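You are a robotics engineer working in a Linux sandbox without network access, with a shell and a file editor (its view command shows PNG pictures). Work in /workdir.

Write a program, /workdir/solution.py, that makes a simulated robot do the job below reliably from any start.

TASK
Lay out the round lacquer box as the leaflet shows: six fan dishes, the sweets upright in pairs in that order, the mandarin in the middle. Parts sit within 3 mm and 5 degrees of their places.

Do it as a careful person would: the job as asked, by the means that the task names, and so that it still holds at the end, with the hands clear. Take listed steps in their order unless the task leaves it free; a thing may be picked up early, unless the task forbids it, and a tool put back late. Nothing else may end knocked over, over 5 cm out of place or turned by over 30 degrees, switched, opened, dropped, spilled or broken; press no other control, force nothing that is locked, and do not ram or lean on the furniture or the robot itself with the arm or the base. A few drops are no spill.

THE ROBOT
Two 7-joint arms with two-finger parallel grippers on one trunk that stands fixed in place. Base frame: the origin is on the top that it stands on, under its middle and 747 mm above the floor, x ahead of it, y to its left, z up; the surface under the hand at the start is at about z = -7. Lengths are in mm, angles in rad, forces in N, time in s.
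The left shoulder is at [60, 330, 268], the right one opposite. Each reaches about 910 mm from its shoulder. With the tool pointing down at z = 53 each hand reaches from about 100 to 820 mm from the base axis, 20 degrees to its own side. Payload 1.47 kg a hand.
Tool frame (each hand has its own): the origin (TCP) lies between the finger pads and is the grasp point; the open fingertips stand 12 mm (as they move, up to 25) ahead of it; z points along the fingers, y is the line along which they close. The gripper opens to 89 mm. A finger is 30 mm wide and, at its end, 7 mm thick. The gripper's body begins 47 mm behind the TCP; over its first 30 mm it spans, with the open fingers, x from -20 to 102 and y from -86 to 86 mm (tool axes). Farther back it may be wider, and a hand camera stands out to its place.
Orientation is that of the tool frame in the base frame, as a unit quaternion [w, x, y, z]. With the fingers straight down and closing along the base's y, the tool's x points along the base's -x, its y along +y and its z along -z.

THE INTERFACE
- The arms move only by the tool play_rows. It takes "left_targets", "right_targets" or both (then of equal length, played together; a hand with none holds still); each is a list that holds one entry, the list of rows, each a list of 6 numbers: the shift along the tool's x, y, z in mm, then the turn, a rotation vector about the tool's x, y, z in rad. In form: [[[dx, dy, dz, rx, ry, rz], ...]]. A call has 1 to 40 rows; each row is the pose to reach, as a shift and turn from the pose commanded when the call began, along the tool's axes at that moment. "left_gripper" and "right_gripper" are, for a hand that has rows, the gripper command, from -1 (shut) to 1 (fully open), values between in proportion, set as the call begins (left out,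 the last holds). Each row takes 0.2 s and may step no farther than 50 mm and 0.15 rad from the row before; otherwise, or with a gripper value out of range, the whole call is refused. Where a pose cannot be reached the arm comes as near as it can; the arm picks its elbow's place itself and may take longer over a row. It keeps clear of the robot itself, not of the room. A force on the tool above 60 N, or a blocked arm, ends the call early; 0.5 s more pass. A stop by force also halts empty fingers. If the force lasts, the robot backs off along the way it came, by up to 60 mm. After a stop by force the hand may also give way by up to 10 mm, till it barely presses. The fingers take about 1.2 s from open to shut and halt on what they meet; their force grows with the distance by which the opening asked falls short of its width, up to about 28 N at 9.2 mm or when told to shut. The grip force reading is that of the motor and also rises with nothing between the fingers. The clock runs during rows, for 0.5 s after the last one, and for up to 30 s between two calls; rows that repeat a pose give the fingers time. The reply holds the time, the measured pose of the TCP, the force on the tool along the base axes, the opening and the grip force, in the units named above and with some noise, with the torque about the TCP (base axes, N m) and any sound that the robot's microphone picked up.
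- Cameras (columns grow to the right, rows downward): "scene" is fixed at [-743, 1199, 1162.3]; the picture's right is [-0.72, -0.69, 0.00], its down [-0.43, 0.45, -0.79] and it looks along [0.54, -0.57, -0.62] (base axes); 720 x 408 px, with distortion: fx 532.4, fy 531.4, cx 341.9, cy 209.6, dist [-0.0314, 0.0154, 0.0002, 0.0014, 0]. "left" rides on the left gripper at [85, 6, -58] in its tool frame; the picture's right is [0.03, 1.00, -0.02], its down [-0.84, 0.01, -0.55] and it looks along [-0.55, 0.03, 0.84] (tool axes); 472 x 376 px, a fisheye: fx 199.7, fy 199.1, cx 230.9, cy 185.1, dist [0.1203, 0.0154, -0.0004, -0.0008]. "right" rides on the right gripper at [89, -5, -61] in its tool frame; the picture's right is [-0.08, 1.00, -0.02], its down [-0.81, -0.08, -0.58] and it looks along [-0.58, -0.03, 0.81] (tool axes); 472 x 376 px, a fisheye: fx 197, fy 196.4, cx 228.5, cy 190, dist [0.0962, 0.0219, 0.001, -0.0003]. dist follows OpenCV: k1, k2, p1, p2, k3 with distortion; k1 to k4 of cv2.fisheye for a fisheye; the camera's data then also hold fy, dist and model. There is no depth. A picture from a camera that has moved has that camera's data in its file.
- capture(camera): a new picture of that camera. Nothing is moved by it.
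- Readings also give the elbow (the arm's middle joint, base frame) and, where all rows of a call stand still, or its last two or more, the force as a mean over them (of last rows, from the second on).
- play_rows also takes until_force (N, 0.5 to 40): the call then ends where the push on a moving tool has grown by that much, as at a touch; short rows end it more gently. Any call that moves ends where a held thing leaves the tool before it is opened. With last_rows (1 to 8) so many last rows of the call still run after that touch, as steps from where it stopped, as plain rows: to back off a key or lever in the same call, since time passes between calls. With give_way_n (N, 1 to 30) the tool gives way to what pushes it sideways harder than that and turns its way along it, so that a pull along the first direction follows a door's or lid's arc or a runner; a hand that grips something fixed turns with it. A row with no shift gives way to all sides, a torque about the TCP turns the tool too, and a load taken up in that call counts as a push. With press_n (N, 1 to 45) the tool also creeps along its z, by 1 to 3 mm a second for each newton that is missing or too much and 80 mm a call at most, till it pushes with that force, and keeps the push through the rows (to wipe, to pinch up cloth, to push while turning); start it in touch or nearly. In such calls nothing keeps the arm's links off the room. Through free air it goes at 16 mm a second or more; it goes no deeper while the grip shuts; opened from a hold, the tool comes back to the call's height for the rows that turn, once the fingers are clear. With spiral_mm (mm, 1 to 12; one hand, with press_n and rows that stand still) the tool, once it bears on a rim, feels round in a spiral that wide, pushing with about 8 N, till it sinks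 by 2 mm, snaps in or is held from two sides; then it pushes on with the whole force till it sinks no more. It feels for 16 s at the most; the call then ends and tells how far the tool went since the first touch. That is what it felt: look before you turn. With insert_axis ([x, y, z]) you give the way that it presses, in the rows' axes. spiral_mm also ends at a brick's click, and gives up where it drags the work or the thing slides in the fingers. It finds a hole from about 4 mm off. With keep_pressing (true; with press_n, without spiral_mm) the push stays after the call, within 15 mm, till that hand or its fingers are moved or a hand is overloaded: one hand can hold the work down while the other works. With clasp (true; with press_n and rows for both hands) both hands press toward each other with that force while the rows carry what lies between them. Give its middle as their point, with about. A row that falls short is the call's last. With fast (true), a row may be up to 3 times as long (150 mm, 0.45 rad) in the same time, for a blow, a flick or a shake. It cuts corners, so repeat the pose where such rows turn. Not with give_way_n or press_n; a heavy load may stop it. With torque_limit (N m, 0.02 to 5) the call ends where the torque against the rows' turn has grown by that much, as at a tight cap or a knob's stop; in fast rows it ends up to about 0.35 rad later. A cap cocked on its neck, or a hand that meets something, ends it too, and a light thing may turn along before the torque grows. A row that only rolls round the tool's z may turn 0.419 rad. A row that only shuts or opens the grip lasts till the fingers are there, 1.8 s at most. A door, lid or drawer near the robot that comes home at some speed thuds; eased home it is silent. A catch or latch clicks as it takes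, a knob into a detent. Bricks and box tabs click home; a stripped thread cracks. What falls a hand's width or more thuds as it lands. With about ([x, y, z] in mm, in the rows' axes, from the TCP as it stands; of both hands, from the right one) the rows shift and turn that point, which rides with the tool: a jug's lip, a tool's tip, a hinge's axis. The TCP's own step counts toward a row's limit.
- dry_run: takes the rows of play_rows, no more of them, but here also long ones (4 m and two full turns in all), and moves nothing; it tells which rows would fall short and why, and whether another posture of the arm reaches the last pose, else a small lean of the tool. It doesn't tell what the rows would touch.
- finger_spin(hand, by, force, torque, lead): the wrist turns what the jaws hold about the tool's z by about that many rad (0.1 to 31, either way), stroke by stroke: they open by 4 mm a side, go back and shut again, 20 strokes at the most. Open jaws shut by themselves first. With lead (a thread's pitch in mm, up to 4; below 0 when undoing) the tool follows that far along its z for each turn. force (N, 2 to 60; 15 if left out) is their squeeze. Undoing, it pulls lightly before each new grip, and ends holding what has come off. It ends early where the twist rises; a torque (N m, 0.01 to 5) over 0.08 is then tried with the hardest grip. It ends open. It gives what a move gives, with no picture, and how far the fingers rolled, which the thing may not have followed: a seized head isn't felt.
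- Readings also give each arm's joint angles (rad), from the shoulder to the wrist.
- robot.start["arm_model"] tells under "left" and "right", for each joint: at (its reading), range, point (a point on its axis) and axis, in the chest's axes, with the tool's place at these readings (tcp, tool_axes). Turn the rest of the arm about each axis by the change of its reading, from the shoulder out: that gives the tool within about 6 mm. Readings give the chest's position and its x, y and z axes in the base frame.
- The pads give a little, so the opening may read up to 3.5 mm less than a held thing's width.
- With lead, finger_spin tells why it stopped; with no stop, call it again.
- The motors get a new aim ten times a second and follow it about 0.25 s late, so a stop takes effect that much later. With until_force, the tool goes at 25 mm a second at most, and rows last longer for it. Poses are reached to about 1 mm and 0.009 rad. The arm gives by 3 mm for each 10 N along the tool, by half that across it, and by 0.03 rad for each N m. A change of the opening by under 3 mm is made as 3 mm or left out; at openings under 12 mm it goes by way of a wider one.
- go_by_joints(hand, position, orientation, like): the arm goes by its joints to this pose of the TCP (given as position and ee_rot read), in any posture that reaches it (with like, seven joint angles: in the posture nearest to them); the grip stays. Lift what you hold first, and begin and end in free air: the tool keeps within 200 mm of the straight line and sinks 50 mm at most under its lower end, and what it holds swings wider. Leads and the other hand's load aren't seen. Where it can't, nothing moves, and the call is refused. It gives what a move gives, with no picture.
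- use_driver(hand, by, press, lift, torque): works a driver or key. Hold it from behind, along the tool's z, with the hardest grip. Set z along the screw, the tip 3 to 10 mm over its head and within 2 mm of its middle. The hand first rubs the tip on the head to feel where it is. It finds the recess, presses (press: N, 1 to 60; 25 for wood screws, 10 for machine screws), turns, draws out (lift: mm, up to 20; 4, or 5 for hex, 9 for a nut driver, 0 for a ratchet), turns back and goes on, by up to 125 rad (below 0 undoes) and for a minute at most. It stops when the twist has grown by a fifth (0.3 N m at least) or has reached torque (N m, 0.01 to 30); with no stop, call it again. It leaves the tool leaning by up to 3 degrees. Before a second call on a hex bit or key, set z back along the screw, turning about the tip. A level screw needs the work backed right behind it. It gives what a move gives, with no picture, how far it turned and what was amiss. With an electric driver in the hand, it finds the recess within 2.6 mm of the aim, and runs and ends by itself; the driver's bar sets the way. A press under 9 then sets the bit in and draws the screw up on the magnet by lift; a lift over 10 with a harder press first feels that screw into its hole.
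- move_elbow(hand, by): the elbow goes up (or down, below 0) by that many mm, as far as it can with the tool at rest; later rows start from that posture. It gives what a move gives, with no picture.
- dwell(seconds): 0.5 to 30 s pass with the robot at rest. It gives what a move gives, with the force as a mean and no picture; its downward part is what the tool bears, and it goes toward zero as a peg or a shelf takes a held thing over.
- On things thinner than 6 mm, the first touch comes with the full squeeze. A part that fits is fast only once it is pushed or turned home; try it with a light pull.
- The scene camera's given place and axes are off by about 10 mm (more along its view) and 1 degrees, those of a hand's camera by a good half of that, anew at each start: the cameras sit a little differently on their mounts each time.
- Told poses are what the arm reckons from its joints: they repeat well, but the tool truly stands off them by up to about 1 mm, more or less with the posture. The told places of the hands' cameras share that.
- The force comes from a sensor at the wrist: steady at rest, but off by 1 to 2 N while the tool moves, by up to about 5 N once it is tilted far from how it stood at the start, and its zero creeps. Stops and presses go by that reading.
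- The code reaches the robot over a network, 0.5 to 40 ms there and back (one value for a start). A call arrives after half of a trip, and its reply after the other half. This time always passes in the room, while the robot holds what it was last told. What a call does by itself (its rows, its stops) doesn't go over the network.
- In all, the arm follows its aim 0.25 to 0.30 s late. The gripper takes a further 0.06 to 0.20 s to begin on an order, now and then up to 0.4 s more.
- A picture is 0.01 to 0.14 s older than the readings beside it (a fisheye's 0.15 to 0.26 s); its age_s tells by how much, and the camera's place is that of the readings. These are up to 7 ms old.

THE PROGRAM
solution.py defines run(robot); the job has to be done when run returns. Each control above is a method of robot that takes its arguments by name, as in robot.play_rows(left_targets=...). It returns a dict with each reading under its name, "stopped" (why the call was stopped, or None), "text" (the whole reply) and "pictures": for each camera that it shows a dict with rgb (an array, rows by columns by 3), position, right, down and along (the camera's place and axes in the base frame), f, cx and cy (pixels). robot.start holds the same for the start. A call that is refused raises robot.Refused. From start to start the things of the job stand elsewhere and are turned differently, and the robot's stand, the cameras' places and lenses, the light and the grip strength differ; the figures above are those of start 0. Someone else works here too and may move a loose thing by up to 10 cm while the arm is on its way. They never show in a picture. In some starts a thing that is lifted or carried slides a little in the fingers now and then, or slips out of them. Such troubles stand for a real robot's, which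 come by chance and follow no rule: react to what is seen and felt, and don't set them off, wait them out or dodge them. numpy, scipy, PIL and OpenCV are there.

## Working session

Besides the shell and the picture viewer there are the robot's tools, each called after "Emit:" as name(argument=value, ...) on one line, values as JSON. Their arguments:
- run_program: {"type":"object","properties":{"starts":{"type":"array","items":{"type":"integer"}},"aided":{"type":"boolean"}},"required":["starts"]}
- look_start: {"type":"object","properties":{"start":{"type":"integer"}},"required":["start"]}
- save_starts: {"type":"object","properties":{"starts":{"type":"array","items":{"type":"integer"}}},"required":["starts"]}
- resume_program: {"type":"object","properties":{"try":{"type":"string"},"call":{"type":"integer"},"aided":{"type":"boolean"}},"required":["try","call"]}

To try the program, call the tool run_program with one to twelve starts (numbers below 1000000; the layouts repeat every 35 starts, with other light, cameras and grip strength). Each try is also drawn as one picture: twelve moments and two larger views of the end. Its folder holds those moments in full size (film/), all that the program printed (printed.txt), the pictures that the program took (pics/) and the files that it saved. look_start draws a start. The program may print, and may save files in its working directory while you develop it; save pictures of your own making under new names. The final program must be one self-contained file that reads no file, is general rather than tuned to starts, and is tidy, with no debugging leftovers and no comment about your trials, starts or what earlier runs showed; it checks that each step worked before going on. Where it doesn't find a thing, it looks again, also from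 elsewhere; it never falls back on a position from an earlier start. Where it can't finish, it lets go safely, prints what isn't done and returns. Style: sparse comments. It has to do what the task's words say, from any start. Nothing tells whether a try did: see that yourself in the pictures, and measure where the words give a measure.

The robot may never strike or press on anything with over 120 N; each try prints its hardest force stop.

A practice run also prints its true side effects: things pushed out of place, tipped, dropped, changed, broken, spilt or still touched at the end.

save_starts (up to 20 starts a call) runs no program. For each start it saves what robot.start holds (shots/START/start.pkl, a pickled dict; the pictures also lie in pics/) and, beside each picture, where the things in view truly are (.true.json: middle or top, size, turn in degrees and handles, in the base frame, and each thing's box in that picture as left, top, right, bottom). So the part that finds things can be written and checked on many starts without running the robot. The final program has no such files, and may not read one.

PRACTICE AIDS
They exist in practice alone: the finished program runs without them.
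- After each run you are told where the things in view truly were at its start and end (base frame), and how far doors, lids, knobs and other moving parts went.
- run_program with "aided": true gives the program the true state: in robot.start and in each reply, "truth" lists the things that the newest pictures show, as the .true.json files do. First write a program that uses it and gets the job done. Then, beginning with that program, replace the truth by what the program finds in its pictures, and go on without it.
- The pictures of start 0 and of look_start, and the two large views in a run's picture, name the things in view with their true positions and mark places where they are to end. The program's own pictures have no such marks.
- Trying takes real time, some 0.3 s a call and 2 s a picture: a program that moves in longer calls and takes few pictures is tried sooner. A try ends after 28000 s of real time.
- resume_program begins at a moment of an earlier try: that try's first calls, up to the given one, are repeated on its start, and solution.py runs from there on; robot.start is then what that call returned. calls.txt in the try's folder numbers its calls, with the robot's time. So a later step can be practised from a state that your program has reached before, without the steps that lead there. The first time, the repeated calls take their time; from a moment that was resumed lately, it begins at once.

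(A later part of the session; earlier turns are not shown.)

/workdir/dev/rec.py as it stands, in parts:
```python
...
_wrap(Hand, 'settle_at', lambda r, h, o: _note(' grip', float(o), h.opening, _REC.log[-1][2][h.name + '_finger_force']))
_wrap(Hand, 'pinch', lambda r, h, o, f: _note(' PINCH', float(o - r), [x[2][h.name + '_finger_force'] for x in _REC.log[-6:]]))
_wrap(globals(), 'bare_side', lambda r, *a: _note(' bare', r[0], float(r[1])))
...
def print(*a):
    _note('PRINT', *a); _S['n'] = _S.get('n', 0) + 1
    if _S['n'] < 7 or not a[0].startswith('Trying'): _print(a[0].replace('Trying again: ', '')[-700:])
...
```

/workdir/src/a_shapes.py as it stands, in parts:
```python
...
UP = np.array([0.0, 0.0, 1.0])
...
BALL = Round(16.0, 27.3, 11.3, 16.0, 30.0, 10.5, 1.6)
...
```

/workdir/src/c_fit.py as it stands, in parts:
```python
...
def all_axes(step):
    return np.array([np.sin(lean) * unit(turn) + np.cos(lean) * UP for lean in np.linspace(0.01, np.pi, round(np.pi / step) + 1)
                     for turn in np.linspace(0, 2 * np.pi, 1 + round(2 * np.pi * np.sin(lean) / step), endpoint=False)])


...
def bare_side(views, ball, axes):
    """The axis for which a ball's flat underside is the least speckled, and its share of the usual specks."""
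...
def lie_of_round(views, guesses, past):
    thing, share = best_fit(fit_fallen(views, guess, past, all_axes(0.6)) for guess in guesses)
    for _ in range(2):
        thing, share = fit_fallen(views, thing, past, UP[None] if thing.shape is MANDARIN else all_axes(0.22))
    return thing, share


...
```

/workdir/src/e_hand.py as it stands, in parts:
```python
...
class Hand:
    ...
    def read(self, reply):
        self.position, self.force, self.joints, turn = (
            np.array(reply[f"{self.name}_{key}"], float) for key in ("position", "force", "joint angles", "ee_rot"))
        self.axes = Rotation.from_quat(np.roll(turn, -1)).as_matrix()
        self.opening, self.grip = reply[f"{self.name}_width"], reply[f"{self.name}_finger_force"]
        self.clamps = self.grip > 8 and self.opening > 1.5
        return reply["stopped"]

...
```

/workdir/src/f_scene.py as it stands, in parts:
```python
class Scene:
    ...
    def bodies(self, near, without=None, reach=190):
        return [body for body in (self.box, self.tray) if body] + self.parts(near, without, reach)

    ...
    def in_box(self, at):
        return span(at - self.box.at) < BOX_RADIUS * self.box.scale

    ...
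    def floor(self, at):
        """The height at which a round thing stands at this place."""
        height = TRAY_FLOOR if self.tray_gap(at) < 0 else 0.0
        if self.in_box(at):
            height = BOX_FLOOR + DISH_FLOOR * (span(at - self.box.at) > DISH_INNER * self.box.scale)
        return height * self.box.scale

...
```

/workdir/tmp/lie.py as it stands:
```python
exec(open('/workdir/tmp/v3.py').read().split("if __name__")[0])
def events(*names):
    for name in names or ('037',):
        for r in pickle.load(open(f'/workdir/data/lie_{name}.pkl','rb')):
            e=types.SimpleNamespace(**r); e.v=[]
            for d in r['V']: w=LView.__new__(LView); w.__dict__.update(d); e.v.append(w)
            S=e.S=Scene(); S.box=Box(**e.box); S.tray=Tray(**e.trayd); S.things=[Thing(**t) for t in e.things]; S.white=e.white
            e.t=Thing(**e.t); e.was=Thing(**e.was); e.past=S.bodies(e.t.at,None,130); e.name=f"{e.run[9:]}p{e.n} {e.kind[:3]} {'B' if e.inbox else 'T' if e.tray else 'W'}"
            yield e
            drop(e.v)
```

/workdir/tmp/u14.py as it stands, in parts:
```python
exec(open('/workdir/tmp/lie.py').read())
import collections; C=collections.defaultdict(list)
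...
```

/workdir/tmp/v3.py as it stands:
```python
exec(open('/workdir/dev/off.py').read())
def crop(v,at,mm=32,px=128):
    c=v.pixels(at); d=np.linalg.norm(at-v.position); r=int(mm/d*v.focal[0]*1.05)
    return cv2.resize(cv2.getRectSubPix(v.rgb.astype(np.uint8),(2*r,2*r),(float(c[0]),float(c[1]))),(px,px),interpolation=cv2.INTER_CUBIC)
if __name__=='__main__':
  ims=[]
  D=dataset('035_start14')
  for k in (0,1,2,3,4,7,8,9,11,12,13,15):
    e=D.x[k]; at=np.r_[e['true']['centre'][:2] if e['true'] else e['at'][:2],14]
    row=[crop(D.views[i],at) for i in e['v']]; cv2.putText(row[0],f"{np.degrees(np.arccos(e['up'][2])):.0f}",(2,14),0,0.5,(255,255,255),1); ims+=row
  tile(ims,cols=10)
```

```bash
cd /workdir && sed -i "s/lambda r, h, o, f: _note(' PINCH'/lambda r, h, o: _note(' PINCH'/" dev/rec.py && ./mk && cat > tmp/u16.py <<'E'
exec(open('/workdir/tmp/lie.py').read())
R=[]
for e in events():
    if e.t.shape is not BALL or not e.T: continue
    S=e.S
    past, sight = S.bodies(e.was.at, None, 130), (e.eye - e.was.middle) / (e.eye - e.was.middle)[2]
    guesses = [e.was] + [replace(e.was, at=e.was.at + (height - e.was.at[2]) * sight, up=UP) for height in range(0, 46, 5)]
    t,sh=lie_of_round(e.v,guesses,past)
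    ax,sp=bare_side(e.v,t,all_axes(0.18)); rise=t.at[2]-S.floor(t.at)-1.3*S.in_box(t.at)
    R.append((e.T['tilt'],e.name,round(rise,1),round(sp,2),round(ax[2],2),round(rise-(6*sp-1.3),1)))
for r in sorted(R):
    if abs(r[-1])<1.3 or (r[0]>20)!=(r[-1]>0): print(*r)
E
time python tmp/u16.py
```

```text
2317 solution.py
0 25p115 gre B 17.3 0.71 -0.98 14.4
0 27p241 ros T 0.9 0.51 -0.93 -0.8
0 31p254 ros B 0.8 0.54 -0.93 -1.1
122 25p155 gre T 0.6 0.45 -0.45 -0.8
real	0m23.789s
user	0m22.583s
sys	0m1.292s
```

```bash
cd /workdir && sed -i 's/^for r in sorted(R):/for r in sorted(R,key=lambda r:-r[-1]):/; s/    if abs(r\[-1\])<1.3.*/    if r[-1]<3: print(r[0],*r[2:],end=" | ")/' tmp/u16.py && python tmp/u16.py
```

```text
89 3.0 0.25 -0.1 2.8 | 54 3.8 0.38 0.27 2.8 | 89 2.3 0.13 -0.1 2.8 | 89 3.4 0.35 0.09 2.6 | 89 2.1 0.13 -0.1 2.6 | 89 4.3 0.56 -0.1 2.3 | 53 4.4 0.57 0.27 2.3 | 89 2.3 0.24 -0.1 2.2 | 122 3.1 0.41 -0.74 1.9 | 89 2.0 0.22 -0.1 1.9 | 89 1.8 0.22 -0.28 1.8 | 122 0.6 0.45 -0.45 -0.8 | 0 0.9 0.51 -0.93 -0.8 | 0 0.8 0.54 -0.93 -1.1 | 0 0.6 0.54 0.09 -1.4 | 0 -0.2 0.44 0.27 -1.5 | 0 1.3 0.68 -0.93 -1.5 | 0 0.4 0.57 -0.93 -1.7 | 0 0.3 0.57 0.09 -1.8 | 0 1.3 0.74 -0.93 -1.8 | 0 0.5 0.63 -0.85 -2.0 | 0 0.0 0.55 -0.93 -2.0 | 0 1.0 0.71 -0.98 -2.0 | 0 0.4 0.61 0.27 -2.0 | 0 0.8 0.68 0.27 -2.0 | 0 0.5 0.65 -0.93 -2.1 | 0 0.5 0.66 0.09 -2.2 | 0 0.7 0.69 0.27 -2.2 | 0 0.7 0.69 0.27 -2.2 | 0 1.0 0.77 -0.93 -2.3 | 0 -0.6 0.49 0.27 -2.3 | 0 0.2 0.64 -0.93 -2.3 | 0 0.4 0.67 -0.93 -2.3 | 0 0.5 0.71 0.27 -2.5 | 0 -0.2 0.62 0.27 -2.6 | 0 -0.3 0.63 -0.93 -2.8 | 0 0.5 0.76 -0.45 -2.8 | 0 -0.2 0.65 -0.85 -2.8 | 0 0.4 0.76 -0.85 -2.9 | 0 0.3 0.76 -0.1 -3.0 | 0 0.1 0.75 -0.93 -3.1 | 0 -0.6 0.68 -0.93 -3.3 | 0 0.0 0.77 0.09 -3.3 | 
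```

```bash
cd /workdir && cat tmp/e16.py && ./mk tmp/e16.py && cat src/g_plan.py
```

```text
_P_DISH, _P_SWEET = 0.5, 0.5
_carry = Job.carry
def _sab(self, move):
    S, P, h, t, g = self.scene, self.planner, move.hand, move.thing, move.grasp
    if 'rng' not in _S: _S['rng'] = np.random.default_rng(int(S.box.at[0] * 10)); _S['done'] = set()
    rng, key = _S['rng'], (t.kind, sum(x.kind == t.kind and x.place is not None for x in S.things))
    if move.target.place is None or key in _S['done']: return _carry(self, move)
    _S['done'].add(key)
    if rng.random() > (_P_DISH if t.kind == 'dish' else _P_SWEET): return _carry(self, move)
    mode = rng.choice(['target', 'box', 'box', 'way']); d = span(move.put - move.pick)
    share = dict(target=1 - rng.uniform(0, 15) / d, box=1 - min(rng.uniform(15, 130) / d, 1), way=rng.uniform(0, 1))[mode]
    p = h.between(move.pick, move.put, share)[0]; p[3] = move.put[3] + np.clip(p[3] - move.put[3], -.5, .5)
    h.follow(P.carry_route(h, t, g, h.pose, p), 30.0)
    if t.kind in SWEETS and rng.random() < 0.7:
        q = h.pose.copy(); q[4] = 0.95 if g.tilt < 0.4 else -0.3; q[2] += 6
        if h.strain(q) < 1 and h.out_of_reach([q]) is None: h.follow([q])
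    h.settle_at(g.width + 10); h.settle_at(g.tight); _note('SABOTAGE', t.kind, mode, h.pose)
    raise Trouble('sab ' + t.kind[:2])
Job.carry = _sab
2336 solution.py


TILTS, BACK_TILTS = (0.0, 0.2, 0.35, 0.5, 0.65, 0.85), (-0.3, -0.45)
ROLLING_TILTS = (-0.45, -0.25, 0.0, 0.3, 0.6, 0.85, 1.05)
HOVER, CARRY = 60.0, 47.0
COST_LIMIT = 14.0
CRAMPED, VERY_CRAMPED = 3.0, 9.0


@dataclass(frozen=True, eq=False)
class Grasp:
    """How a part sits in the hand: its foot from the TCP and its yaw, both against the tool's yaw."""
    tilt: float
    offset: np.ndarray
    turn: float
    width: float
    tight: float
    loose: float
    cost: float

    def poses(self, hand, at, yaws):
        return hand.poses(at - turned(self.offset, yaws), yaws, self.tilt)

    def held(self, thing, tcp, yaw):
        return replace(thing, at=tcp + turned(self.offset, yaw), yaw=yaw + self.turn)


@dataclass(eq=False)
class Move:
    cost: float
    hand: Hand
    thing: Thing
    grasp: Grasp
    opening: float
    pick: np.ndarray
    target: Thing
    put: np.ndarray
    is_push: bool = False
    rolled: Grasp = None

    def end_near(self, pose):
        return min(self.pick, self.put, key=lambda end: span(end - pose))


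def tilt_cost(tilt):
    return 2 * tilt + 10 * excess(tilt - 0.6)


def round_grasps(thing):
    """Sweets are held near one end of the pads, which keeps the fingers off the side wall of their dish."""
    shape, scale = thing.shape, thing.scale
    width = shape.width * scale
    tight, loose = width - shape.squeeze, width + (8 if shape is MANDARIN else 1.3)
    for tilt in TILTS:
        for along in (0,) if shape is MANDARIN and tilt < 0.3 else (-9,) if tilt else (-8, 8):
            edge, rib = np.array([[along, 0, 0], [-RIB_HALF, 0, -RIB_START]] + tip_ahead(tight) * UP) @ tool_axes(0, tilt).T
            height = shape.grip_height * scale
            if shape is not MANDARIN:
                height = min(height, (DISH_HEIGHT - DISH_FLOOR) * scale - rib[2] + edge[2])
            yield Grasp(tilt, edge - height * UP, 0.0, width, tight, loose, tilt_cost(tilt))


def push_grasps(ball):
    """A ball against one pad, which stays above the rim of the dish."""
    width = BALL_AT_RIM * ball.scale
    for tilt, opening, side in product(TILTS, (width + 8, 70 * ball.scale, FULLY_OPEN), (-1, 1)):
        for along in (-11.5,) if tilt else (-8, 0, 8):
            points = [[along, side * (opening - width) / 2, 0], [-PLATE_HALF, 0, 0]] + tip_ahead(opening) * UP
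            middle, low = points @ tool_axes(0, tilt).T
            offset = np.r_[middle[:2], low[2] - 0.5 - (DISH_HEIGHT - DISH_FLOOR) * ball.scale]
            yield Grasp(tilt, offset, -side * np.pi / 2, opening, opening, opening, tilt_cost(tilt) + abs(along) / 30)


def drag_grasps(cookie, opening=13.0):
    """A cookie under the fingertips, which press on it lightly."""
    for tilt, turn in product(TILTS, np.radians(np.arange(0, 360, 30))):
        touch = tool_axes(0, tilt) @ [-PLATE_HALF if tilt else 0, 0, tip_ahead(opening)]
        yield Grasp(tilt, touch - (COOKIE.height * cookie.scale - 1.7) * UP, turn, opening, opening, opening, tilt_cost(tilt))


def rolling_grasps(sweet, along, depth):
    """A tipped sweet at the very tips, where it stays as the hand leans."""
    width = sweet.shape.width * sweet.scale
    tight = width - sweet.shape.squeeze
    return [Grasp(tilt, tool_axes(0, tilt) @ [along, 0, tip_ahead(tight) - depth] + sweet.at - sweet.middle, 0.0,
                  width, tight, width + 8, 1.5 * (depth < 0)) for tilt in ROLLING_TILTS]


def dish_grasps(dish, to_box):
    """Across the dish, or else by one wall; on the way to the box, only by what will stand above it."""
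    scale, deep = dish.scale, 9.0 if to_box else 13.0
    holds = [([-1.1, 0, DISH_HEIGHT], 0.0, 60.7, deep, 0.0)]
    holds += [(RIM_POINTS[k], bearing(RIM_NORMALS[k]), 5.0, depth, 3.5 if to_box else 2.0)
              for k, depth in ((7, deep), (15, deep), (23, deep), (54, 12.0), (73, 12.0))]
    for (point, closing, width, depth, cost), tilt in product(holds, TILTS if to_box else TILTS + BACK_TILTS):
        slope, way = max(np.tan(abs(tilt)), 1e-6), np.copysign(1, tilt)
        to_middle = (scale * depth * slope - min(30 * np.cos(tilt), scale * depth / slope)) / 2
        on_rim = tool_axes(0, tilt) @ [-way * PLATE_HALF, 0, tip_ahead(scale * width - 2)] + [way * to_middle, 0, scale * depth]
        point = dish.tip(dish.at + scale * turned(point, dish.yaw)) - dish.at
        for turn in (np.pi / 2 - closing, -np.pi / 2 - closing):
            yield Grasp(tilt, on_rim - turned(point, turn - dish.yaw), turn, scale * width, scale * width - 10,
                        scale * width + 7, cost + 3 * abs(tilt) + 15 * excess(slope - depth / 30))


def shortfall(gaps, wanted, leeway):
    return (excess(wanted - gaps.min(-1)) / leeway) ** 2


def stretch(hand, at):
    """How far a place is outside the ring in which a hand can take any roll."""
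    return excess(np.abs(span(at - hand.base) - 440) - 190) / 15


def finger_points(opening):
    return np.concatenate(gripper_parts(opening)[:2])


def cheapest(moves):
    return min((move.cost for move in moves), default=np.inf)


def dearer(moves, by):
    return [replace(move, cost=move.cost + by) for move in moves]


class Planner:
    """Chooses hand, grasp, place and route by one cost: strain on the arm and nearness to anything."""

    def __init__(self, scene, hands):
        self.scene, self.hands = scene, hands
        self.failed = []
        self.cramp_limit = VERY_CRAMPED

    def risk(self, hand, poses, opening, bodies=()):
        bulk = hand.carried(poses, hand_bulk(opening))
        return (hand.strain(poses) + shortfall(stand_gap(bulk, hand.side), 16, 6) + shortfall(bulk[..., 2], 25, 4)
                + shortfall(nearest_gap(bodies, bulk, 10.0), 10, 3) + shortfall(self.scene.room.gap(bulk), 20, 9))

    def finger_risk(self, hand, poses, opening, bodies, wanted, leeway):
        fingers = hand.carried(poses, finger_points(opening))
        gaps = np.minimum(nearest_gap(bodies, fingers, wanted), stand_gap(fingers))
        return shortfall(gaps, wanted, leeway) + shortfall(gaps, 0, 0.25) + shortfall(span(fingers - hand.base), 88, 4)

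    @staticmethod
    def misgiving(hand, poses, failed, breadth=1.0):
        """A cost for poses like those that have already failed."""
        return sum(weight * np.exp(-(((poses - pose) / [20, 20, 60, 0.3, 0.1] / breadth) ** 2).sum(-1))
                   for other, pose, weight in failed if other is hand)

    def route(self, hand, start, goal, opening, level, load=None, without=None):
        """Waypoints to a goal, at least as high as `level`, turning where there is room to."""
        a, b = hand.to_polar(start), hand.to_polar(goal)
        routes = []
        for lift in (0, 35, 80, 160, 230):
            up, over = (at_height(end, max(end[2], min(level + lift, HIGH))) for end in (a, b))
            routes.append([up, up, over, over])
            for share in (0.0, 0.5, 1.0):
                radius, azimuth = a[:2] + share * (b[:2] - a[:2])
                for via, lean in product((np.clip(radius, 280, 560), 260, 380, 500), (1, 0) if max(a[4], b[4]) > 0.4 else (1,)):
                    routes.append([up, *(np.r_[via, azimuth, end[2:4], lean * end[4]] for end in (up, over)), over])
        routes = hand.from_polar(np.array([[a, *route, b] for route in routes]))
        points = finger_points(opening)[::8] if load is None else load
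        bodies = self.scene.bodies(start[:3], without, 2000)
        lengths = hand.effort(routes[:, :-1], routes[:, 1:]).sum(1) / 20
        lengths += excess(routes[:, 1, 2] - level) / (300 if load is None else 80)

        def risk(poses):
            low = hand.carried(poses, points)
            gaps = np.minimum(nearest_gap(bodies, low, 5.0), stand_gap(low, hand.side) - 5)
            return self.risk(hand, poses, opening) + shortfall(gaps, 5, 1.5) + shortfall(self.scene.room.gap(low), 10, 6)

        at_ends = risk(np.array([start, goal]))
        best, choice = np.inf, 0
        for index in np.argsort(lengths, kind="stable"):
            if lengths[index] < best:
                poses = hand.between(routes[index, :-1], routes[index, 1:], np.linspace(0, 1, 13)[1:]).reshape(-1, 5)
                excused = [cost * (span(poses - end) < 25) for cost, end in zip(at_ends, (start, goal))]
                cost = lengths[index] + excess(risk(poses) - np.maximum(*excused)).max()
                best, choice = min((best, choice), (cost, index))
        return list(routes[choice, 1:])

    def carry_route(self, hand, thing, grasp, start, put):
        level = max(CARRY * thing.scale, thing.at[2] + 15) + 15 * thing.tipped - grasp.offset[2]
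        outline = RIM_POINTS[::3] * [1, 1, 0] if thing.kind == "dish" else thing.shape.radius * CIRCLE[::6]
        load = (grasp.offset + thing.scale * turned(outline, grasp.turn)) @ tool_axes(0, grasp.tilt)
        start = at_height(start, max(level, start[2]))
        return [start] + self.route(hand, start, at_height(put, level), grasp.width, level, load, thing)

    def stands(self, hand, ideal):
        """Poses beside some ideal ones from which to take a picture, and their costs."""
        shifts = np.concatenate([np.zeros((1, 3))] + [reach * CIRCLE[::9] for reach in (35, 80, 140, 210)])
        poses = ideal[:, None] + np.pad(shifts, ((0, 0), (0, 2)))
        costs = self.risk(hand, poses, FULLY_OPEN) + stretch(hand, poses[..., :3]) / 4 + span(shifts) / 60
        costs += shortfall(self.scene.room.gap(hand.carried(poses, lattice([-15, 15], [-50, 0, 50], [20]).reshape(-1, 3))), 10, 6)
        return poses.reshape(-1, 5), costs.ravel()

    def viewpoints(self, hand, at, height, turn):
        """Poses from which the hand's camera looks down on a place, past the fingers, and their costs."""
        yaws = turn + np.linspace(0, 2 * np.pi, 12, endpoint=False)
        ideal = hand.poses(at * [1, 1, 0] + height * UP - tool_axes(yaws, 0.3) @ hand.mount[0], yaws, 0.3)
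        poses, costs = self.stands(hand, ideal)
        sights = normalised(at - hand.carried(poses, hand.mount[0][None])[:, 0])
        low_in_picture = (sights * (hand.frame(poses) @ hand.mount[1][:, 1])).sum(1)
        return poses, costs + (excess(low_in_picture + 0.1) / 0.06) ** 2

    def picks(self, hand, thing, grasp, yaws):
        """The poses at which a part can be taken, with the best opening for each and its cost."""
        poses, bodies = grasp.poses(hand, thing.at, yaws), self.scene.bodies(thing.at, thing)
        openings = grasp.width + np.array([14, 8, 3])
        costs = np.array([self.finger_risk(hand, poses, opening, bodies, wanted, 1.2) + cost
                          for opening, wanted, cost in zip(openings, (3.0, 2.5, 0.5), (0, 0.4, 4))])
        cost = costs.min(0) + self.risk(hand, poses, openings[0], bodies) + self.misgiving(hand, poses, self.failed)
        return poses, openings[costs.argmin(0)], cost

    def puts(self, hand, thing, grasp, target):
        """The poses at which a part can be let go, and their costs."""
        bodies = self.scene.bodies(target.at, thing)
        if target.place and thing.kind != "dish":
            flips = [0, np.pi] if grasp.tilt else [np.pi * (grasp.offset[0] < 0)]
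            flip, askew, inward, aside = lattice(flips, np.radians(np.arange(-16, 17, 4)), np.arange(0.5, 3.1, 0.5),
                                                 [0.4, 1.2]).reshape(-1, 4).T
            to_wall = target.yaw + target.place[1] * np.pi / 2
            at = target.at - inward[:, None] * unit(target.yaw) - aside[:, None] * unit(to_wall)
            poses = grasp.poses(hand, at, to_wall + askew + flip)
            rib = tool_axes(0, grasp.tilt)[2] @ [-RIB_HALF, 0, tip_ahead(grasp.tight) - RIB_START]
            poses = at_height(poses, target.at[2] + (DISH_HEIGHT - DISH_FLOOR) * thing.scale - rib)
            cost = (self.finger_risk(hand, raised(poses, 2.5), grasp.tight, bodies, 2.5, 1.0) + 0.1 * inward ** 2
                    + self.finger_risk(hand, raised(poses, 1.5), grasp.loose, bodies, 1.0, 1.0) + 0.3 * aside ** 2)
        else:
            yaws = np.array([target.yaw - grasp.turn]) if target.place else np.radians(np.arange(0, 360, 30))
            poses = grasp.poses(hand, target.at, yaws)
            cost = self.finger_risk(hand, poses, grasp.loose, bodies, 1.0, 0.8)
        return poses, cost + self.risk(hand, poses, grasp.loose, bodies) + self.misgiving(hand, poses, self.failed)

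    def push_poses(self, hand, sweet, grasp, target, yaws):
        """Where pushes begin and end, and how far from its target each leaves the sweet."""
        ways = unit(yaws + grasp.turn)
        ends = sweet.at + excess(ways @ (target.at - sweet.at))[..., None] * ways
        starts = sweet.at - (2.0 if grasp.width > sweet.extent else 0.6) * ways
        return grasp.poses(hand, starts, yaws), grasp.poses(hand, ends, yaws), span(ends - target.at)

    def pushes(self, sweet, target):
        """Ways to slide a sweet nearer to a place."""
        moves, bodies, error = [], self.scene.bodies(sweet.at, sweet, 150), target.at - sweet.at
        is_flat = sweet.shape is COOKIE and span(sweet.up) < 0.3
        for hand, grasp in product(self.hands, drag_grasps(sweet) if is_flat else push_grasps(sweet)):
            yaws = bearing(error) - grasp.turn + np.radians(np.arange(-56, 57, 7))
            starts, ends, rests = self.push_poses(hand, sweet, grasp, target, yaws)
            useful = (rests < span(error) - 0.4) & (hand.strain(starts) < COST_LIMIT)
            if useful.any():
                starts, ends = starts[useful], ends[useful]
                costs = (grasp.cost + 5 * rests[useful] / span(error) + self.risk(hand, starts, grasp.loose, bodies)
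                         + self.misgiving(hand, starts, self.failed) + hand.effort(hand.pose, starts) / 40)
                for poses, leeway in ((starts, 0.8), (ends, 1.2)):
                    costs += self.finger_risk(hand, raised(poses, 1.5), grasp.loose, bodies, 2.0, leeway)
                moves += [Move(cost, hand, sweet, grasp, grasp.loose, start, target, end, True)
                          for cost, start, end in zip(costs, starts, ends) if cost < COST_LIMIT]
        return moves

    def cramp(self, at):
        """How awkward a place is for both hands."""
        nearest = min(span(at - hand.base) for hand in self.hands)
        return min(stretch(hand, at) for hand in self.hands) + excess(200 - nearest) / 10

    def handy_turn(self, keys):
        """The turn of the box that brings the first of these places to hand, and the next ones if it can."""
        box = self.scene.box

        def cost(turn):
            cramps = np.array([self.cramp(replace(box, yaw=box.yaw + turn).place(key).at) for key in keys])
            later = np.minimum(cramps / self.cramp_limit, 1) @ 0.7 ** np.arange(len(keys))
            return 2 * cramps[0] + 3 * later + 0.4 * (abs(turn) + abs(wrapped(box.yaw + turn - self.scene.first_yaw)))

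        return min(np.radians([k for k in range(-120, 121, 15) if abs(k) > 15]), key=cost)

    def arc(self, hand, dish, grasp, turn):
        """The poses by which a dish takes the box round with it."""
        box, turns = self.scene.box, np.linspace(0, turn, int(abs(turn) / 0.3) + 2)
        way = grasp.poses(hand, box.at + turned(dish.at - box.at, turns), dish.yaw + turns - grasp.turn)
        way[:, 3] = np.unwrap(way[:, 3])
        return way

    def box_turns(self, turn):
        """Ways to turn the box where it stands, with a dish for a handle, by preference an empty one."""
        scene, moves = self.scene, []
        for hand, dish in product(self.hands, scene.dishes_in_box()):
            for grasp in (grasp for grasp in dish_grasps(dish, True) if grasp.width > 20):
                way = self.arc(hand, dish, grasp, turn)
                _, (opening,), (cost,) = self.picks(hand, dish, grasp, np.array([dish.yaw - grasp.turn]))
                cost += (self.risk(hand, way, opening) + self.misgiving(hand, way, self.failed))[1:].max()
                cost += grasp.cost + len(scene.parts(dish.at, dish, 35))
                moves.append(Move(cost, hand, dish, grasp, opening, way[0], replace(dish, yaw=dish.yaw + turn), way[-1], True))
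        return [move for move in moves if move.cost < COST_LIMIT]

    def spare_places(self, thing, targets):
        """Free spots, on the table or for a sweet on the tray, from where some hand can go on to the box."""
        scene, spots = self.scene, level_grid(0, step=12).reshape(-1, 3)
        room = {"dish": 75, "mandarin": 50}.get(thing.kind, 30)
        if thing.kind in SWEETS:
            gaps = np.where(scene.tray_gap(spots) < -30, scene.set_gap(spots, thing), 0)
        else:
            gaps = np.min([scene.set_gap(spots, thing), scene.tray_gap(spots), stand_gap(spots), scene.room.gap(spots)], 0)

        onward = np.min([stretch(hand, spots) + min(stretch(hand, target.at) for target in targets)
                         for hand in self.hands], 0)
        costs = onward + excess(room - gaps) + span(spots - thing.at) / 200 + 99 * (span(spots - thing.at) < 25)
        places = []
        while len(places) < 5 and gaps[costs.argmin()] > room - 6:
            spot = spots[costs.argmin()]
            places.append(replace(thing, at=spot + scene.floor(spot) * UP, place=None, up=UP))
            costs[span(spots - spot) < 50] = np.inf
        return places

    def moves(self, things, targets):
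        """Ways to bring one of the parts to one of the targets."""
        moves = []
        for hand, thing in product(self.hands, things):
            is_dish = thing.kind == "dish"
            for grasp in dish_grasps(thing, targets[0].place) if is_dish else round_grasps(thing):
                yaws = np.array([thing.yaw - grasp.turn]) if is_dish else np.radians(np.arange(0, 360, 7.5))
                yaws = yaws[hand.strain(grasp.poses(hand, thing.at, yaws)) < COST_LIMIT]
                if not len(yaws) or grasp.cost > COST_LIMIT:
                    continue
                picks, openings, pick_costs = self.picks(hand, thing, grasp, yaws)
                pick_costs += grasp.cost + hand.effort(hand.pose, picks) / 150 + span(thing.at - hand.base) / 1500
                for target in targets if pick_costs.min() < COST_LIMIT else []:
                    puts, put_costs = self.puts(hand, thing, grasp, target)
                    costs = pick_costs[:, None] + put_costs + hand.effort(picks[:, None], puts) / 80
                    moves += [Move(costs[k].min(), hand, thing, grasp, openings[k], picks[k], target, puts[costs[k].argmin()])
                              for k in np.argsort(costs.min(1))[:8]]
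        return [move for move in moves if move.cost < COST_LIMIT]

    def plan(self, things, targets):
        """Moves to a target and, where these are all awkward, to a handier spot first."""
        moves = self.moves(things, targets)
        for thing in things if cheapest(moves) > 5 else []:
            for spare in self.spare_places(thing, targets):
                onward = self.moves([spare], targets)
                moves += dearer(self.moves([thing], [spare]), cheapest(onward) + 1) if onward else []
        return moves

    def rolls(self, sweet, places):
        """Ways to set a tipped sweet down more upright, by leaning the hand that holds it."""
        moves, unavoidable = [], max(np.arccos(sweet.up[2]) - 1.5, 0.15)
        yaws = bearing(sweet.up) + np.radians(np.arange(0, 360, 15))
        yaws = yaws[np.abs(unit(yaws + np.pi / 2) @ sweet.up) < (0.72 if sweet.shape is BALL else 0.4)]
        for hand, along, depth in product(self.hands, (-8, 4), (2, -3)):
            grasps = rolling_grasps(sweet, along, depth)
            ends = [min(((place, *put) for place in places for put in zip(*self.puts(hand, sweet, grasp, place))), key=lambda end: end[2])
                    for grasp in grasps]
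            for grasp in grasps:
                picks, openings, pick_costs = self.picks(hand, sweet, grasp, yaws)
                pick_costs += shortfall(hand.carried(picks, finger_points(grasp.tight))[..., 2], self.scene.floor(sweet.at), 0.3)
                for rolled, (place, put, cost) in zip(grasps, ends):
                    lean = excess(np.arccos(0.999 * sweet.up @ hand.frame(picks) @ tool_axes(0, rolled.tilt)[2]) - unavoidable)
                    costs = grasp.cost + pick_costs + cost + np.minimum(8 * lean, 4 + lean)
                    moves += [Move(costs[k], hand, sweet, grasp, openings[k], picks[k], place, put, rolled=rolled)
                              for k in np.argsort(costs)[:2] if costs[k] < COST_LIMIT]
        return moves

    def removals(self, thing):
        """Ways to bring a part to a free spot, however it lies."""
        places, is_sweet = self.spare_places(thing, [self.scene.box]), thing.kind in SWEETS
        moves = self.moves([thing], places) if places and not (is_sweet and thing.tipped) else []
        return moves + (dearer(self.rolls(thing, places), 3 * bool(moves)) if places and is_sweet and cheapest(moves) > 3 else [])

    def rescues(self, thing):
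        """Ways to remove a fallen part, or else to slide it clear or to remove the sweets that hem it in."""
        scene, moves = self.scene, self.removals(thing)
        tries = sum(span(pose[:3] - thing.at) < 45 for _, pose, _ in self.failed)
        beside = [other for other in scene.parts(thing.at, thing, 45) if other.kind in SWEETS]
        if thing.kind == "dish":
            return sum((self.removals(other) for other in beside if other.at[2] > thing.at[2] - 4), []) or moves
        if thing.kind in SWEETS and cheapest(moves) + 2 * tries > 8:
            spots = thing.middle + 7 * CIRCLE
            clearer = spots[nearest_gap(scene.bodies(thing.at, thing), spots).argmax()]
            moves = dearer(moves + dearer(self.pushes(thing, replace(thing, at=clearer)), 8), 2 * tries)
            moves += dearer(sum(map(self.removals, beside), []), 11)
        return moves

    def approach(self, hand, goal):
        return self.route(hand, hand.pose, goal, hand.opening, min(goal[2], 90)) if self.scene.room else [goal]

    def whole_way(self, move):
        carry = [] if move.is_push else self.carry_route(move.hand, move.thing, move.grasp, move.pick, move.put)
        return self.approach(move.hand, raised(move.pick, HOVER)) + [move.pick] + carry + [move.put]
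```

Emit:
run_program(starts=[72,73,76,77,79,81], aided=true)

```text
start 72: the program ran to its end; ended at 4263 s after 2729 calls; force stops 1, the hardest at 60 N; side effects: none; picture: runs/040_start72/film.png
truly, at the start (base frame, mm): round lacquer box middle [323.0, -45.0, 8.0], turned 167.0 degrees; fan dish middle [130.0, 130.0, 9.0], turned -49.0 degrees; fan dish middle [212.0, 312.0, 9.0], turned -126.0 degrees; fan dish middle [301.0, 186.0, 9.0], turned -85.0 degrees; fan dish middle [346.0, 313.0, 9.0], turned -66.0 degrees; fan dish middle [437.0, 166.0, 9.0], turned -81.0 degrees; fan dish middle [452.0, 305.0, 9.0], turned -102.0 degrees; sesame ball middle [340.0, -343.0, 15.0], turned 69.0 degrees; sesame ball middle [393.0, -296.0, 15.0], turned 69.0 degrees; green tea ball middle [289.0, -333.0, 15.0], turned -120.0 degrees; green tea ball middle [358.0, -399.0, 15.0], turned -163.0 degrees; cocoa cookie middle [267.0, -283.0, 11.0], turned -110.0 degrees; cocoa cookie middle [425.0, -360.0, 11.0], turned -75.0 degrees; rose coconut ball middle [223.0, -264.0, 15.0], turned -23.0 degrees; rose coconut ball middle [196.0, -400.0, 15.0], turned -35.0 degrees; almond cookie middle [237.0, -353.0, 11.0], turned 64.0 degrees
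truly, at the end (base frame, mm): round lacquer box middle [325.0, -46.0, 8.0], turned 167.0 degrees; fan dish middle [253.0, -30.0, 17.0], turned 77.0 degrees; fan dish middle [398.0, -62.0, 17.0], turned -103.0 degrees; fan dish middle [376.0, 9.0, 17.0], turned -42.0 degrees; fan dish middle [304.0, 25.0, 17.0], turned 17.0 degrees; fan dish middle [275.0, -101.0, 17.0], turned 137.0 degrees; fan dish middle [346.0, -116.0, 17.0], turned -163.0 degrees; sesame ball middle [328.0, -127.0, 23.0], turned -150.0 degrees; sesame ball middle [373.0, -118.0, 23.0], turned -154.0 degrees; green tea ball middle [398.0, -80.0, 23.0], turned -121.0 degrees; green tea ball middle [405.0, -47.0, 23.0], turned -88.0 degrees; cocoa cookie middle [391.0, -1.0, 18.0], turned 1.0 degrees; cocoa cookie middle [365.0, 23.0, 18.0], turned -172.0 degrees; rose coconut ball middle [319.0, 33.0, 23.0], turned 173.0 degrees; rose coconut ball middle [347.0, -107.0, 23.0], turned -175.0 degrees; almond cookie middle [237.0, -353.0, 11.0], turned 64.0 degrees
sab di
sab di
the arm fell short
sab di
sab se
sab se
Giving up: a rose coconut ball could not be placed
Not done: sesame ball, 2 of 2 not in place
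Not done: rose coconut ball, 1 of 2 not in place
Not done: almond cookie, 2 of 2 not in place
Not done: taro swirl puff, 2 of 2 not in place
Not done: mandarin, 1 of 1 not in place
d 0.6/0.9 0.8/1.2 0.7/1.1 0.8/0.7 1.1/0.6 1.2/1.0 s -/3.1 9.4/8.8 g 2.8/1.8 1.4/1.1 c 0.4/0.5 0.5/0.3 r 1.1/0.6 - a - - t - - m -
calls 2730 pics 501 real 3505 s, robot 3224 s

start 73: the program ran to its end; ended at 8133 s after 5791 calls; force stops 0; side effects: none; picture: runs/040_start73/film.png
truly, at the start (base frame, mm): round lacquer box middle [293.0, -293.0, 8.0], turned -96.0 degrees; fan dish middle [219.0, -77.0, 10.0], turned 107.0 degrees; fan dish middle [185.0, 82.0, 10.0], turned 154.0 degrees; fan dish middle [65.0, -151.0, 10.0], turned 116.0 degrees; fan dish middle [314.0, 95.0, 10.0], turned -86.0 degrees; fan dish middle [347.0, -44.0, 10.0], turned -104.0 degrees; fan dish middle [499.0, 119.0, 10.0], turned -92.0 degrees; sesame ball middle [322.0, -540.0, 16.0], turned -81.0 degrees; sesame ball middle [274.0, -633.0, 16.0], turned 7.0 degrees; green tea ball middle [416.0, -478.0, 16.0], turned -2.0 degrees; green tea ball middle [385.0, -550.0, 16.0], turned 6.0 degrees; cocoa cookie middle [254.0, -548.0, 11.0], turned -70.0 degrees; cocoa cookie middle [388.0, -623.0, 11.0], turned 103.0 degrees; rose coconut ball middle [204.0, -563.0, 16.0], turned -144.0 degrees; rose coconut ball middle [287.0, -472.0, 16.0], turned 151.0 degrees; almond cookie middle [206.0, -608.0, 11.0], turned -37.0 degrees
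truly, at the end (base frame, mm): round lacquer box middle [356.0, -263.0, 8.0], turned -99.0 degrees; fan dish middle [281.0, -291.0, 18.0], turned 111.0 degrees; fan dish middle [295.0, -213.0, 18.0], turned 51.0 degrees; fan dish middle [432.0, -235.0, 18.0], turned -69.0 degrees; fan dish middle [370.0, -184.0, 18.0], turned -9.0 degrees; fan dish middle [419.0, -313.0, 18.0], turned -128.0 degrees; fan dish middle [345.0, -343.0, 18.0], turned 171.0 degrees; sesame ball middle [326.0, -345.0, 25.0], turned -119.0 degrees; green tea ball middle [410.0, -331.0, 25.0], turned -14.0 degrees; green tea ball middle [435.0, -301.0, 25.0], turned 124.0 degrees; cocoa cookie middle [441.0, -251.0, 20.0], turned -35.0 degrees; cocoa cookie middle [429.0, -215.0, 20.0], turned 131.0 degrees; rose coconut ball middle [351.0, -177.0, 25.0], turned -109.0 degrees; rose coconut ball middle [389.0, -183.0, 25.0], turned 115.0 degrees; almond cookie middle [304.0, -195.0, 20.0], turned -149.0 degrees; almond cookie middle [279.0, -226.0, 20.0], turned 14.0 degrees
the box was not felt where it was seen
sab di
sab di
sab di
sab gr
sab gr
d 1.2/1.7 0.4/0.9 1.1/1.1 1.2/1.5 0.9/1.9 0.8/1.0 s 1.5/2.9 0.5/1.0 g 1.9/0.7 1.8/1.0 c 0.9/0.9 0.6/1.2 r 0.7/0.7 1.6/1.2 a 0.7/1.5 1.0 t 0.4 0.9 m 0.5
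calls 5792 pics 1206 real 5592 s, robot 5271 s

start 76: the program ran to its end; ended at 5276 s after 3512 calls; force stops 0; side effects: none; picture: runs/040_start76/film.png
truly, at the start (base frame, mm): round lacquer box middle [308.0, -42.0, 6.0], turned -87.0 degrees; fan dish middle [136.0, 105.0, 7.0], turned 104.0 degrees; fan dish middle [232.0, 269.0, 7.0], turned 46.0 degrees; fan dish middle [286.0, 162.0, 7.0], turned -22.0 degrees; fan dish middle [370.0, 315.0, 7.0], turned -84.0 degrees; fan dish middle [424.0, 170.0, 7.0], turned 172.0 degrees; fan dish middle [593.0, 309.0, 7.0], turned 134.0 degrees; sesame ball middle [293.0, -355.0, 13.0], turned -130.0 degrees; sesame ball middle [254.0, -367.0, 13.0], turned -161.0 degrees; green tea ball middle [221.0, -240.0, 13.0], turned -95.0 degrees; green tea ball middle [352.0, -278.0, 13.0], turned -148.0 degrees; cocoa cookie middle [354.0, -339.0, 8.0], turned -25.0 degrees; cocoa cookie middle [417.0, -333.0, 8.0], turned 20.0 degrees; rose coconut ball middle [416.0, -253.0, 13.0], turned -81.0 degrees; rose coconut ball middle [297.0, -231.0, 13.0], turned -154.0 degrees; almond cookie middle [245.0, -327.0, 8.0], turned -118.0 degrees
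truly, at the end (base frame, mm): round lacquer box middle [308.0, -42.0, 6.0], turned -87.0 degrees; fan dish middle [246.0, -82.0, 15.0], turned 122.0 degrees; fan dish middle [305.0, 32.0, 15.0], turned 2.0 degrees; fan dish middle [371.0, -1.0, 15.0], turned -57.0 degrees; fan dish middle [374.0, -76.0, 15.0], turned -117.0 degrees; fan dish middle [313.0, -117.0, 15.0], turned -177.0 degrees; fan dish middle [242.0, -8.0, 15.0], turned 62.0 degrees; sesame ball middle [329.0, -119.0, 21.0], turned -34.0 degrees; sesame ball middle [295.0, -121.0, 21.0], turned 97.0 degrees; green tea ball middle [386.0, -63.0, 21.0], turned -104.0 degrees; green tea ball middle [368.0, -94.0, 21.0], turned 179.0 degrees; cocoa cookie middle [391.0, -17.0, 16.0], turned 20.0 degrees; cocoa cookie middle [365.0, 23.0, 16.0], turned -9.0 degrees; rose coconut ball middle [365.0, -5.0, 22.0], turned -52.0 degrees; almond cookie middle [244.0, -326.0, 8.0], turned -118.0 degrees; almond cookie middle [305.0, -299.0, 8.0], turned 64.0 degrees
sab di
sab di
the dish is not squarely in the fingers
sab di
sab se
stopped in row 3 (right hand): the held thing left the tool; the commanded pose is now the measured one
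Giving up: a rose coconut ball could not be placed
Not done: cocoa cookie, 2 of 2 not in place
Not done: rose coconut ball, 1 of 2 not in place
Not done: almond cookie, 2 of 2 not in place
Not done: taro swirl puff, 2 of 2 not in place
Not done: mandarin, 1 of 1 not in place
d 1.6/1.3 0.6/0.3 0.8/0.8 0.5/1.0 0.7/0.4 0.7/0.6 s 1.2/0.9 0.9/1.1 g 0.6/1.4 1.5/1.7 c 8.6/8.2 8.9/7.6 r - 0.9/1.1 a - - t - - m -
calls 3513 pics 625 real 3958 s, robot 3702 s

start 77: the program ran to its end; ended at 5636 s after 4055 calls; force stops 0; side effects: none; picture: runs/040_start77/film.png
truly, at the start (base frame, mm): round lacquer box middle [361.0, -30.0, 0.0], turned 180.0 degrees; fan dish middle [154.0, 73.0, 2.0], turned 96.0 degrees; fan dish middle [106.0, 196.0, 2.0], turned -59.0 degrees; fan dish middle [288.0, 186.0, 2.0], turned -99.0 degrees; fan dish middle [588.0, 322.0, 2.0], turned 132.0 degrees; fan dish middle [425.0, 223.0, 2.0], turned -77.0 degrees; fan dish middle [459.0, 418.0, 2.0], turned -169.0 degrees; sesame ball middle [199.0, -307.0, 8.0], turned 123.0 degrees; sesame ball middle [438.0, -291.0, 8.0], turned -102.0 degrees; green tea ball middle [242.0, -346.0, 8.0], turned 19.0 degrees; green tea ball middle [259.0, -301.0, 8.0], turned -134.0 degrees; cocoa cookie middle [295.0, -364.0, 3.0], turned 118.0 degrees; cocoa cookie middle [405.0, -327.0, 3.0], turned -121.0 degrees; rose coconut ball middle [255.0, -242.0, 8.0], turned 160.0 degrees; rose coconut ball middle [215.0, -216.0, 8.0], turned -38.0 degrees; almond cookie middle [366.0, -228.0, 3.0], turned 18.0 degrees
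truly, at the end (base frame, mm): round lacquer box middle [361.0, -29.0, 0.0], turned 180.0 degrees; fan dish middle [323.0, -97.0, 10.0], turned 150.0 degrees; fan dish middle [439.0, -30.0, 10.0], turned -90.0 degrees; fan dish middle [401.0, 37.0, 10.0], turned -30.0 degrees; fan dish middle [324.0, 38.0, 10.0], turned 30.0 degrees; fan dish middle [401.0, -97.0, 10.0], turned -150.0 degrees; fan dish middle [285.0, -29.0, 10.0], turned 90.0 degrees; sesame ball middle [425.0, -144.0, 5.0], turned -136.0 degrees; sesame ball middle [307.0, -91.0, 16.0], turned -109.0 degrees; green tea ball middle [242.0, -346.0, 8.0], turned 19.0 degrees; green tea ball middle [259.0, -301.0, 8.0], turned -134.0 degrees; cocoa cookie middle [295.0, -364.0, 3.0], turned 118.0 degrees; cocoa cookie middle [405.0, -327.0, 3.0], turned -121.0 degrees; rose coconut ball middle [255.0, -242.0, 8.0], turned 160.0 degrees; rose coconut ball middle [215.0, -216.0, 8.0], turned -38.0 degrees; almond cookie middle [366.0, -228.0, 3.0], turned 18.0 degrees
the fingers met something beside the dish
sab di
sab di
sab di
the arm fell short
sab di
Giving up: a sesame ball could not be placed
Not done: sesame ball, 1 of 2 not in place
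Not done: green tea ball, 2 of 2 not in place
Not done: cocoa cookie, 2 of 2 not in place
Not done: rose coconut ball, 2 of 2 not in place
Not done: almond cookie, 2 of 2 not in place
Not done: taro swirl puff, 2 of 2 not in place
Not done: mandarin, 1 of 1 not in place
d 1.9/1.2 1.2/1.6 1.4/1.2 1.6/1.7 1.1/1.7 1.4/1.4 s 1.8/3.0 - g - - c - - r - - a - - t - - m -
calls 4056 pics 800 real 3799 s, robot 3619 s

start 79: the program ran to its end; ended at 3094 s after 2116 calls; force stops 0; side effects: press bush tipped; press bush tipped; press bush was pushed out of place; press bush was pushed out of place; picture: runs/040_start79/film.png
truly, at the start (base frame, mm): round lacquer box middle [363.0, -59.0, 8.0], turned 70.0 degrees; fan dish middle [167.0, -56.0, 10.0], turned 77.0 degrees; fan dish middle [226.0, 349.0, 10.0], turned -15.0 degrees; fan dish middle [370.0, 140.0, 10.0], turned -75.0 degrees; fan dish middle [379.0, 286.0, 10.0], turned -86.0 degrees; fan dish middle [212.0, 237.0, 10.0], turned -109.0 degrees; fan dish middle [536.0, 339.0, 10.0], turned 120.0 degrees; sesame ball middle [264.0, -371.0, 16.0], turned 42.0 degrees; sesame ball middle [327.0, -322.0, 16.0], turned -149.0 degrees; green tea ball middle [174.0, -255.0, 16.0], turned -55.0 degrees; green tea ball middle [295.0, -236.0, 16.0], turned -161.0 degrees; cocoa cookie middle [328.0, -378.0, 11.0], turned -62.0 degrees; cocoa cookie middle [379.0, -352.0, 11.0], turned -124.0 degrees; rose coconut ball middle [221.0, -394.0, 16.0], turned 7.0 degrees; rose coconut ball middle [235.0, -266.0, 16.0], turned 152.0 degrees; almond cookie middle [196.0, -316.0, 11.0], turned -163.0 degrees
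truly, at the end (base frame, mm): round lacquer box middle [364.0, -60.0, 8.0], turned 71.0 degrees; fan dish middle [340.0, -131.0, 17.0], turned 162.0 degrees; fan dish middle [292.0, -74.0, 17.0], turned 100.0 degrees; fan dish middle [437.0, -47.0, 17.0], turned -79.0 degrees; fan dish middle [316.0, -5.0, 17.0], turned 42.0 degrees; fan dish middle [388.0, 9.0, 17.0], turned -18.0 degrees; fan dish middle [412.0, -116.0, 17.0], turned -139.0 degrees; sesame ball middle [264.0, -371.0, 16.0], turned 42.0 degrees; sesame ball middle [363.0, -380.0, 17.0], turned 14.0 degrees; green tea ball middle [174.0, -255.0, 16.0], turned -55.0 degrees; green tea ball middle [295.0, -237.0, 16.0], turned -161.0 degrees; cocoa cookie middle [321.0, -395.0, 11.0], turned -80.0 degrees; cocoa cookie middle [380.0, -351.0, 11.0], turned -123.0 degrees; rose coconut ball middle [221.0, -394.0, 16.0], turned 7.0 degrees; rose coconut ball middle [235.0, -266.0, 16.0], turned 152.0 degrees; almond cookie middle [196.0, -317.0, 11.0], turned -163.0 degrees
sab di
stopped in row 5 (left hand): the held thing left the tool; the commanded pose is now the measured one
the dish does not go into its place
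sab di
sab di
the dish does not go into its place
Giving up: a sesame ball could not be placed
Not done: sesame ball, 2 of 2 not in place
Not done: green tea ball, 2 of 2 not in place
Not done: cocoa cookie, 2 of 2 not in place
Not done: rose coconut ball, 2 of 2 not in place
Not done: almond cookie, 2 of 2 not in place
Not done: taro swirl puff, 2 of 2 not in place
Not done: mandarin, 1 of 1 not in place
d 1.3/1.4 1.0/0.5 1.7/1.3 1.2/0.6 1.3/0.7 1.1/0.3 s - - g - - c - - r - - a - - t - - m -
calls 2117 pics 394 real 2359 s, robot 2223 s

start 81: the program ran to its end; ended at 4543 s after 3150 calls; force stops 0; side effects: sweet sesame broken; picture: runs/040_start81/film.png
truly, at the start (base frame, mm): round lacquer box middle [296.0, -356.0, 1.0], turned -99.0 degrees; fan dish middle [210.0, -89.0, 3.0], turned -19.0 degrees; fan dish middle [88.0, 100.0, 3.0], turned 178.0 degrees; fan dish middle [330.0, -157.0, 3.0], turned -104.0 degrees; fan dish middle [334.0, -3.0, 3.0], turned -94.0 degrees; fan dish middle [422.0, -140.0, 3.0], turned -108.0 degrees; fan dish middle [468.0, -26.0, 3.0], turned -86.0 degrees; sesame ball middle [327.0, -568.0, 9.0], turned -163.0 degrees; sesame ball middle [387.0, -570.0, 9.0], turned 127.0 degrees; green tea ball middle [192.0, -615.0, 9.0], turned 90.0 degrees; green tea ball middle [394.0, -621.0, 9.0], turned 97.0 degrees; cocoa cookie middle [309.0, -678.0, 4.0], turned -108.0 degrees; cocoa cookie middle [368.0, -682.0, 4.0], turned -167.0 degrees; rose coconut ball middle [231.0, -547.0, 9.0], turned 18.0 degrees; rose coconut ball middle [240.0, -612.0, 9.0], turned 113.0 degrees; almond cookie middle [329.0, -620.0, 4.0], turned -51.0 degrees
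truly, at the end (base frame, mm): round lacquer box middle [291.0, -359.0, 1.0], turned -99.0 degrees; fan dish middle [305.0, -277.0, 11.0], turned -9.0 degrees; fan dish middle [215.0, -389.0, 11.0], turned 112.0 degrees; fan dish middle [357.0, -410.0, 11.0], turned -128.0 degrees; fan dish middle [279.0, -440.0, 11.0], turned 173.0 degrees; fan dish middle [369.0, -329.0, 11.0], turned -69.0 degrees; fan dish middle [226.0, -307.0, 11.0], turned 51.0 degrees; sesame ball middle [298.0, -447.0, 17.0], turned 153.0 degrees; sesame ball middle [260.0, -442.0, 18.0], turned 81.0 degrees; green tea ball middle [349.0, -427.0, 18.0], turned 110.0 degrees; green tea ball middle [371.0, -398.0, 18.0], turned 88.0 degrees; cocoa cookie middle [379.0, -346.0, 12.0], turned -167.0 degrees; cocoa cookie middle [365.0, -310.0, 12.0], turned 136.0 degrees; rose coconut ball middle [323.0, -276.0, 18.0], turned -83.0 degrees; rose coconut ball middle [285.0, -270.0, 18.0], turned 43.0 degrees; almond cookie middle [235.0, -290.0, 12.0], turned 109.0 degrees
sab di
sab di
the arm fell short
sab di
the dish is not squarely in the fingers
sab se
d 1.0/1.2 1.0/2.1 1.2/0.9 0.8/1.1 0.7/0.7 0.4/1.3 s 0.9/2.4 0.7/1.1T2 g 0.7/3.9 1.8/0.1 c 0.5/0.6 1.2/0.8 r 0.5/1.4 1.0/0.3 a 1.5/1.7 0.7 t 0.3 0.6 m 0.7
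calls 3151 pics 577 real 3638 s, robot 3460 s
```

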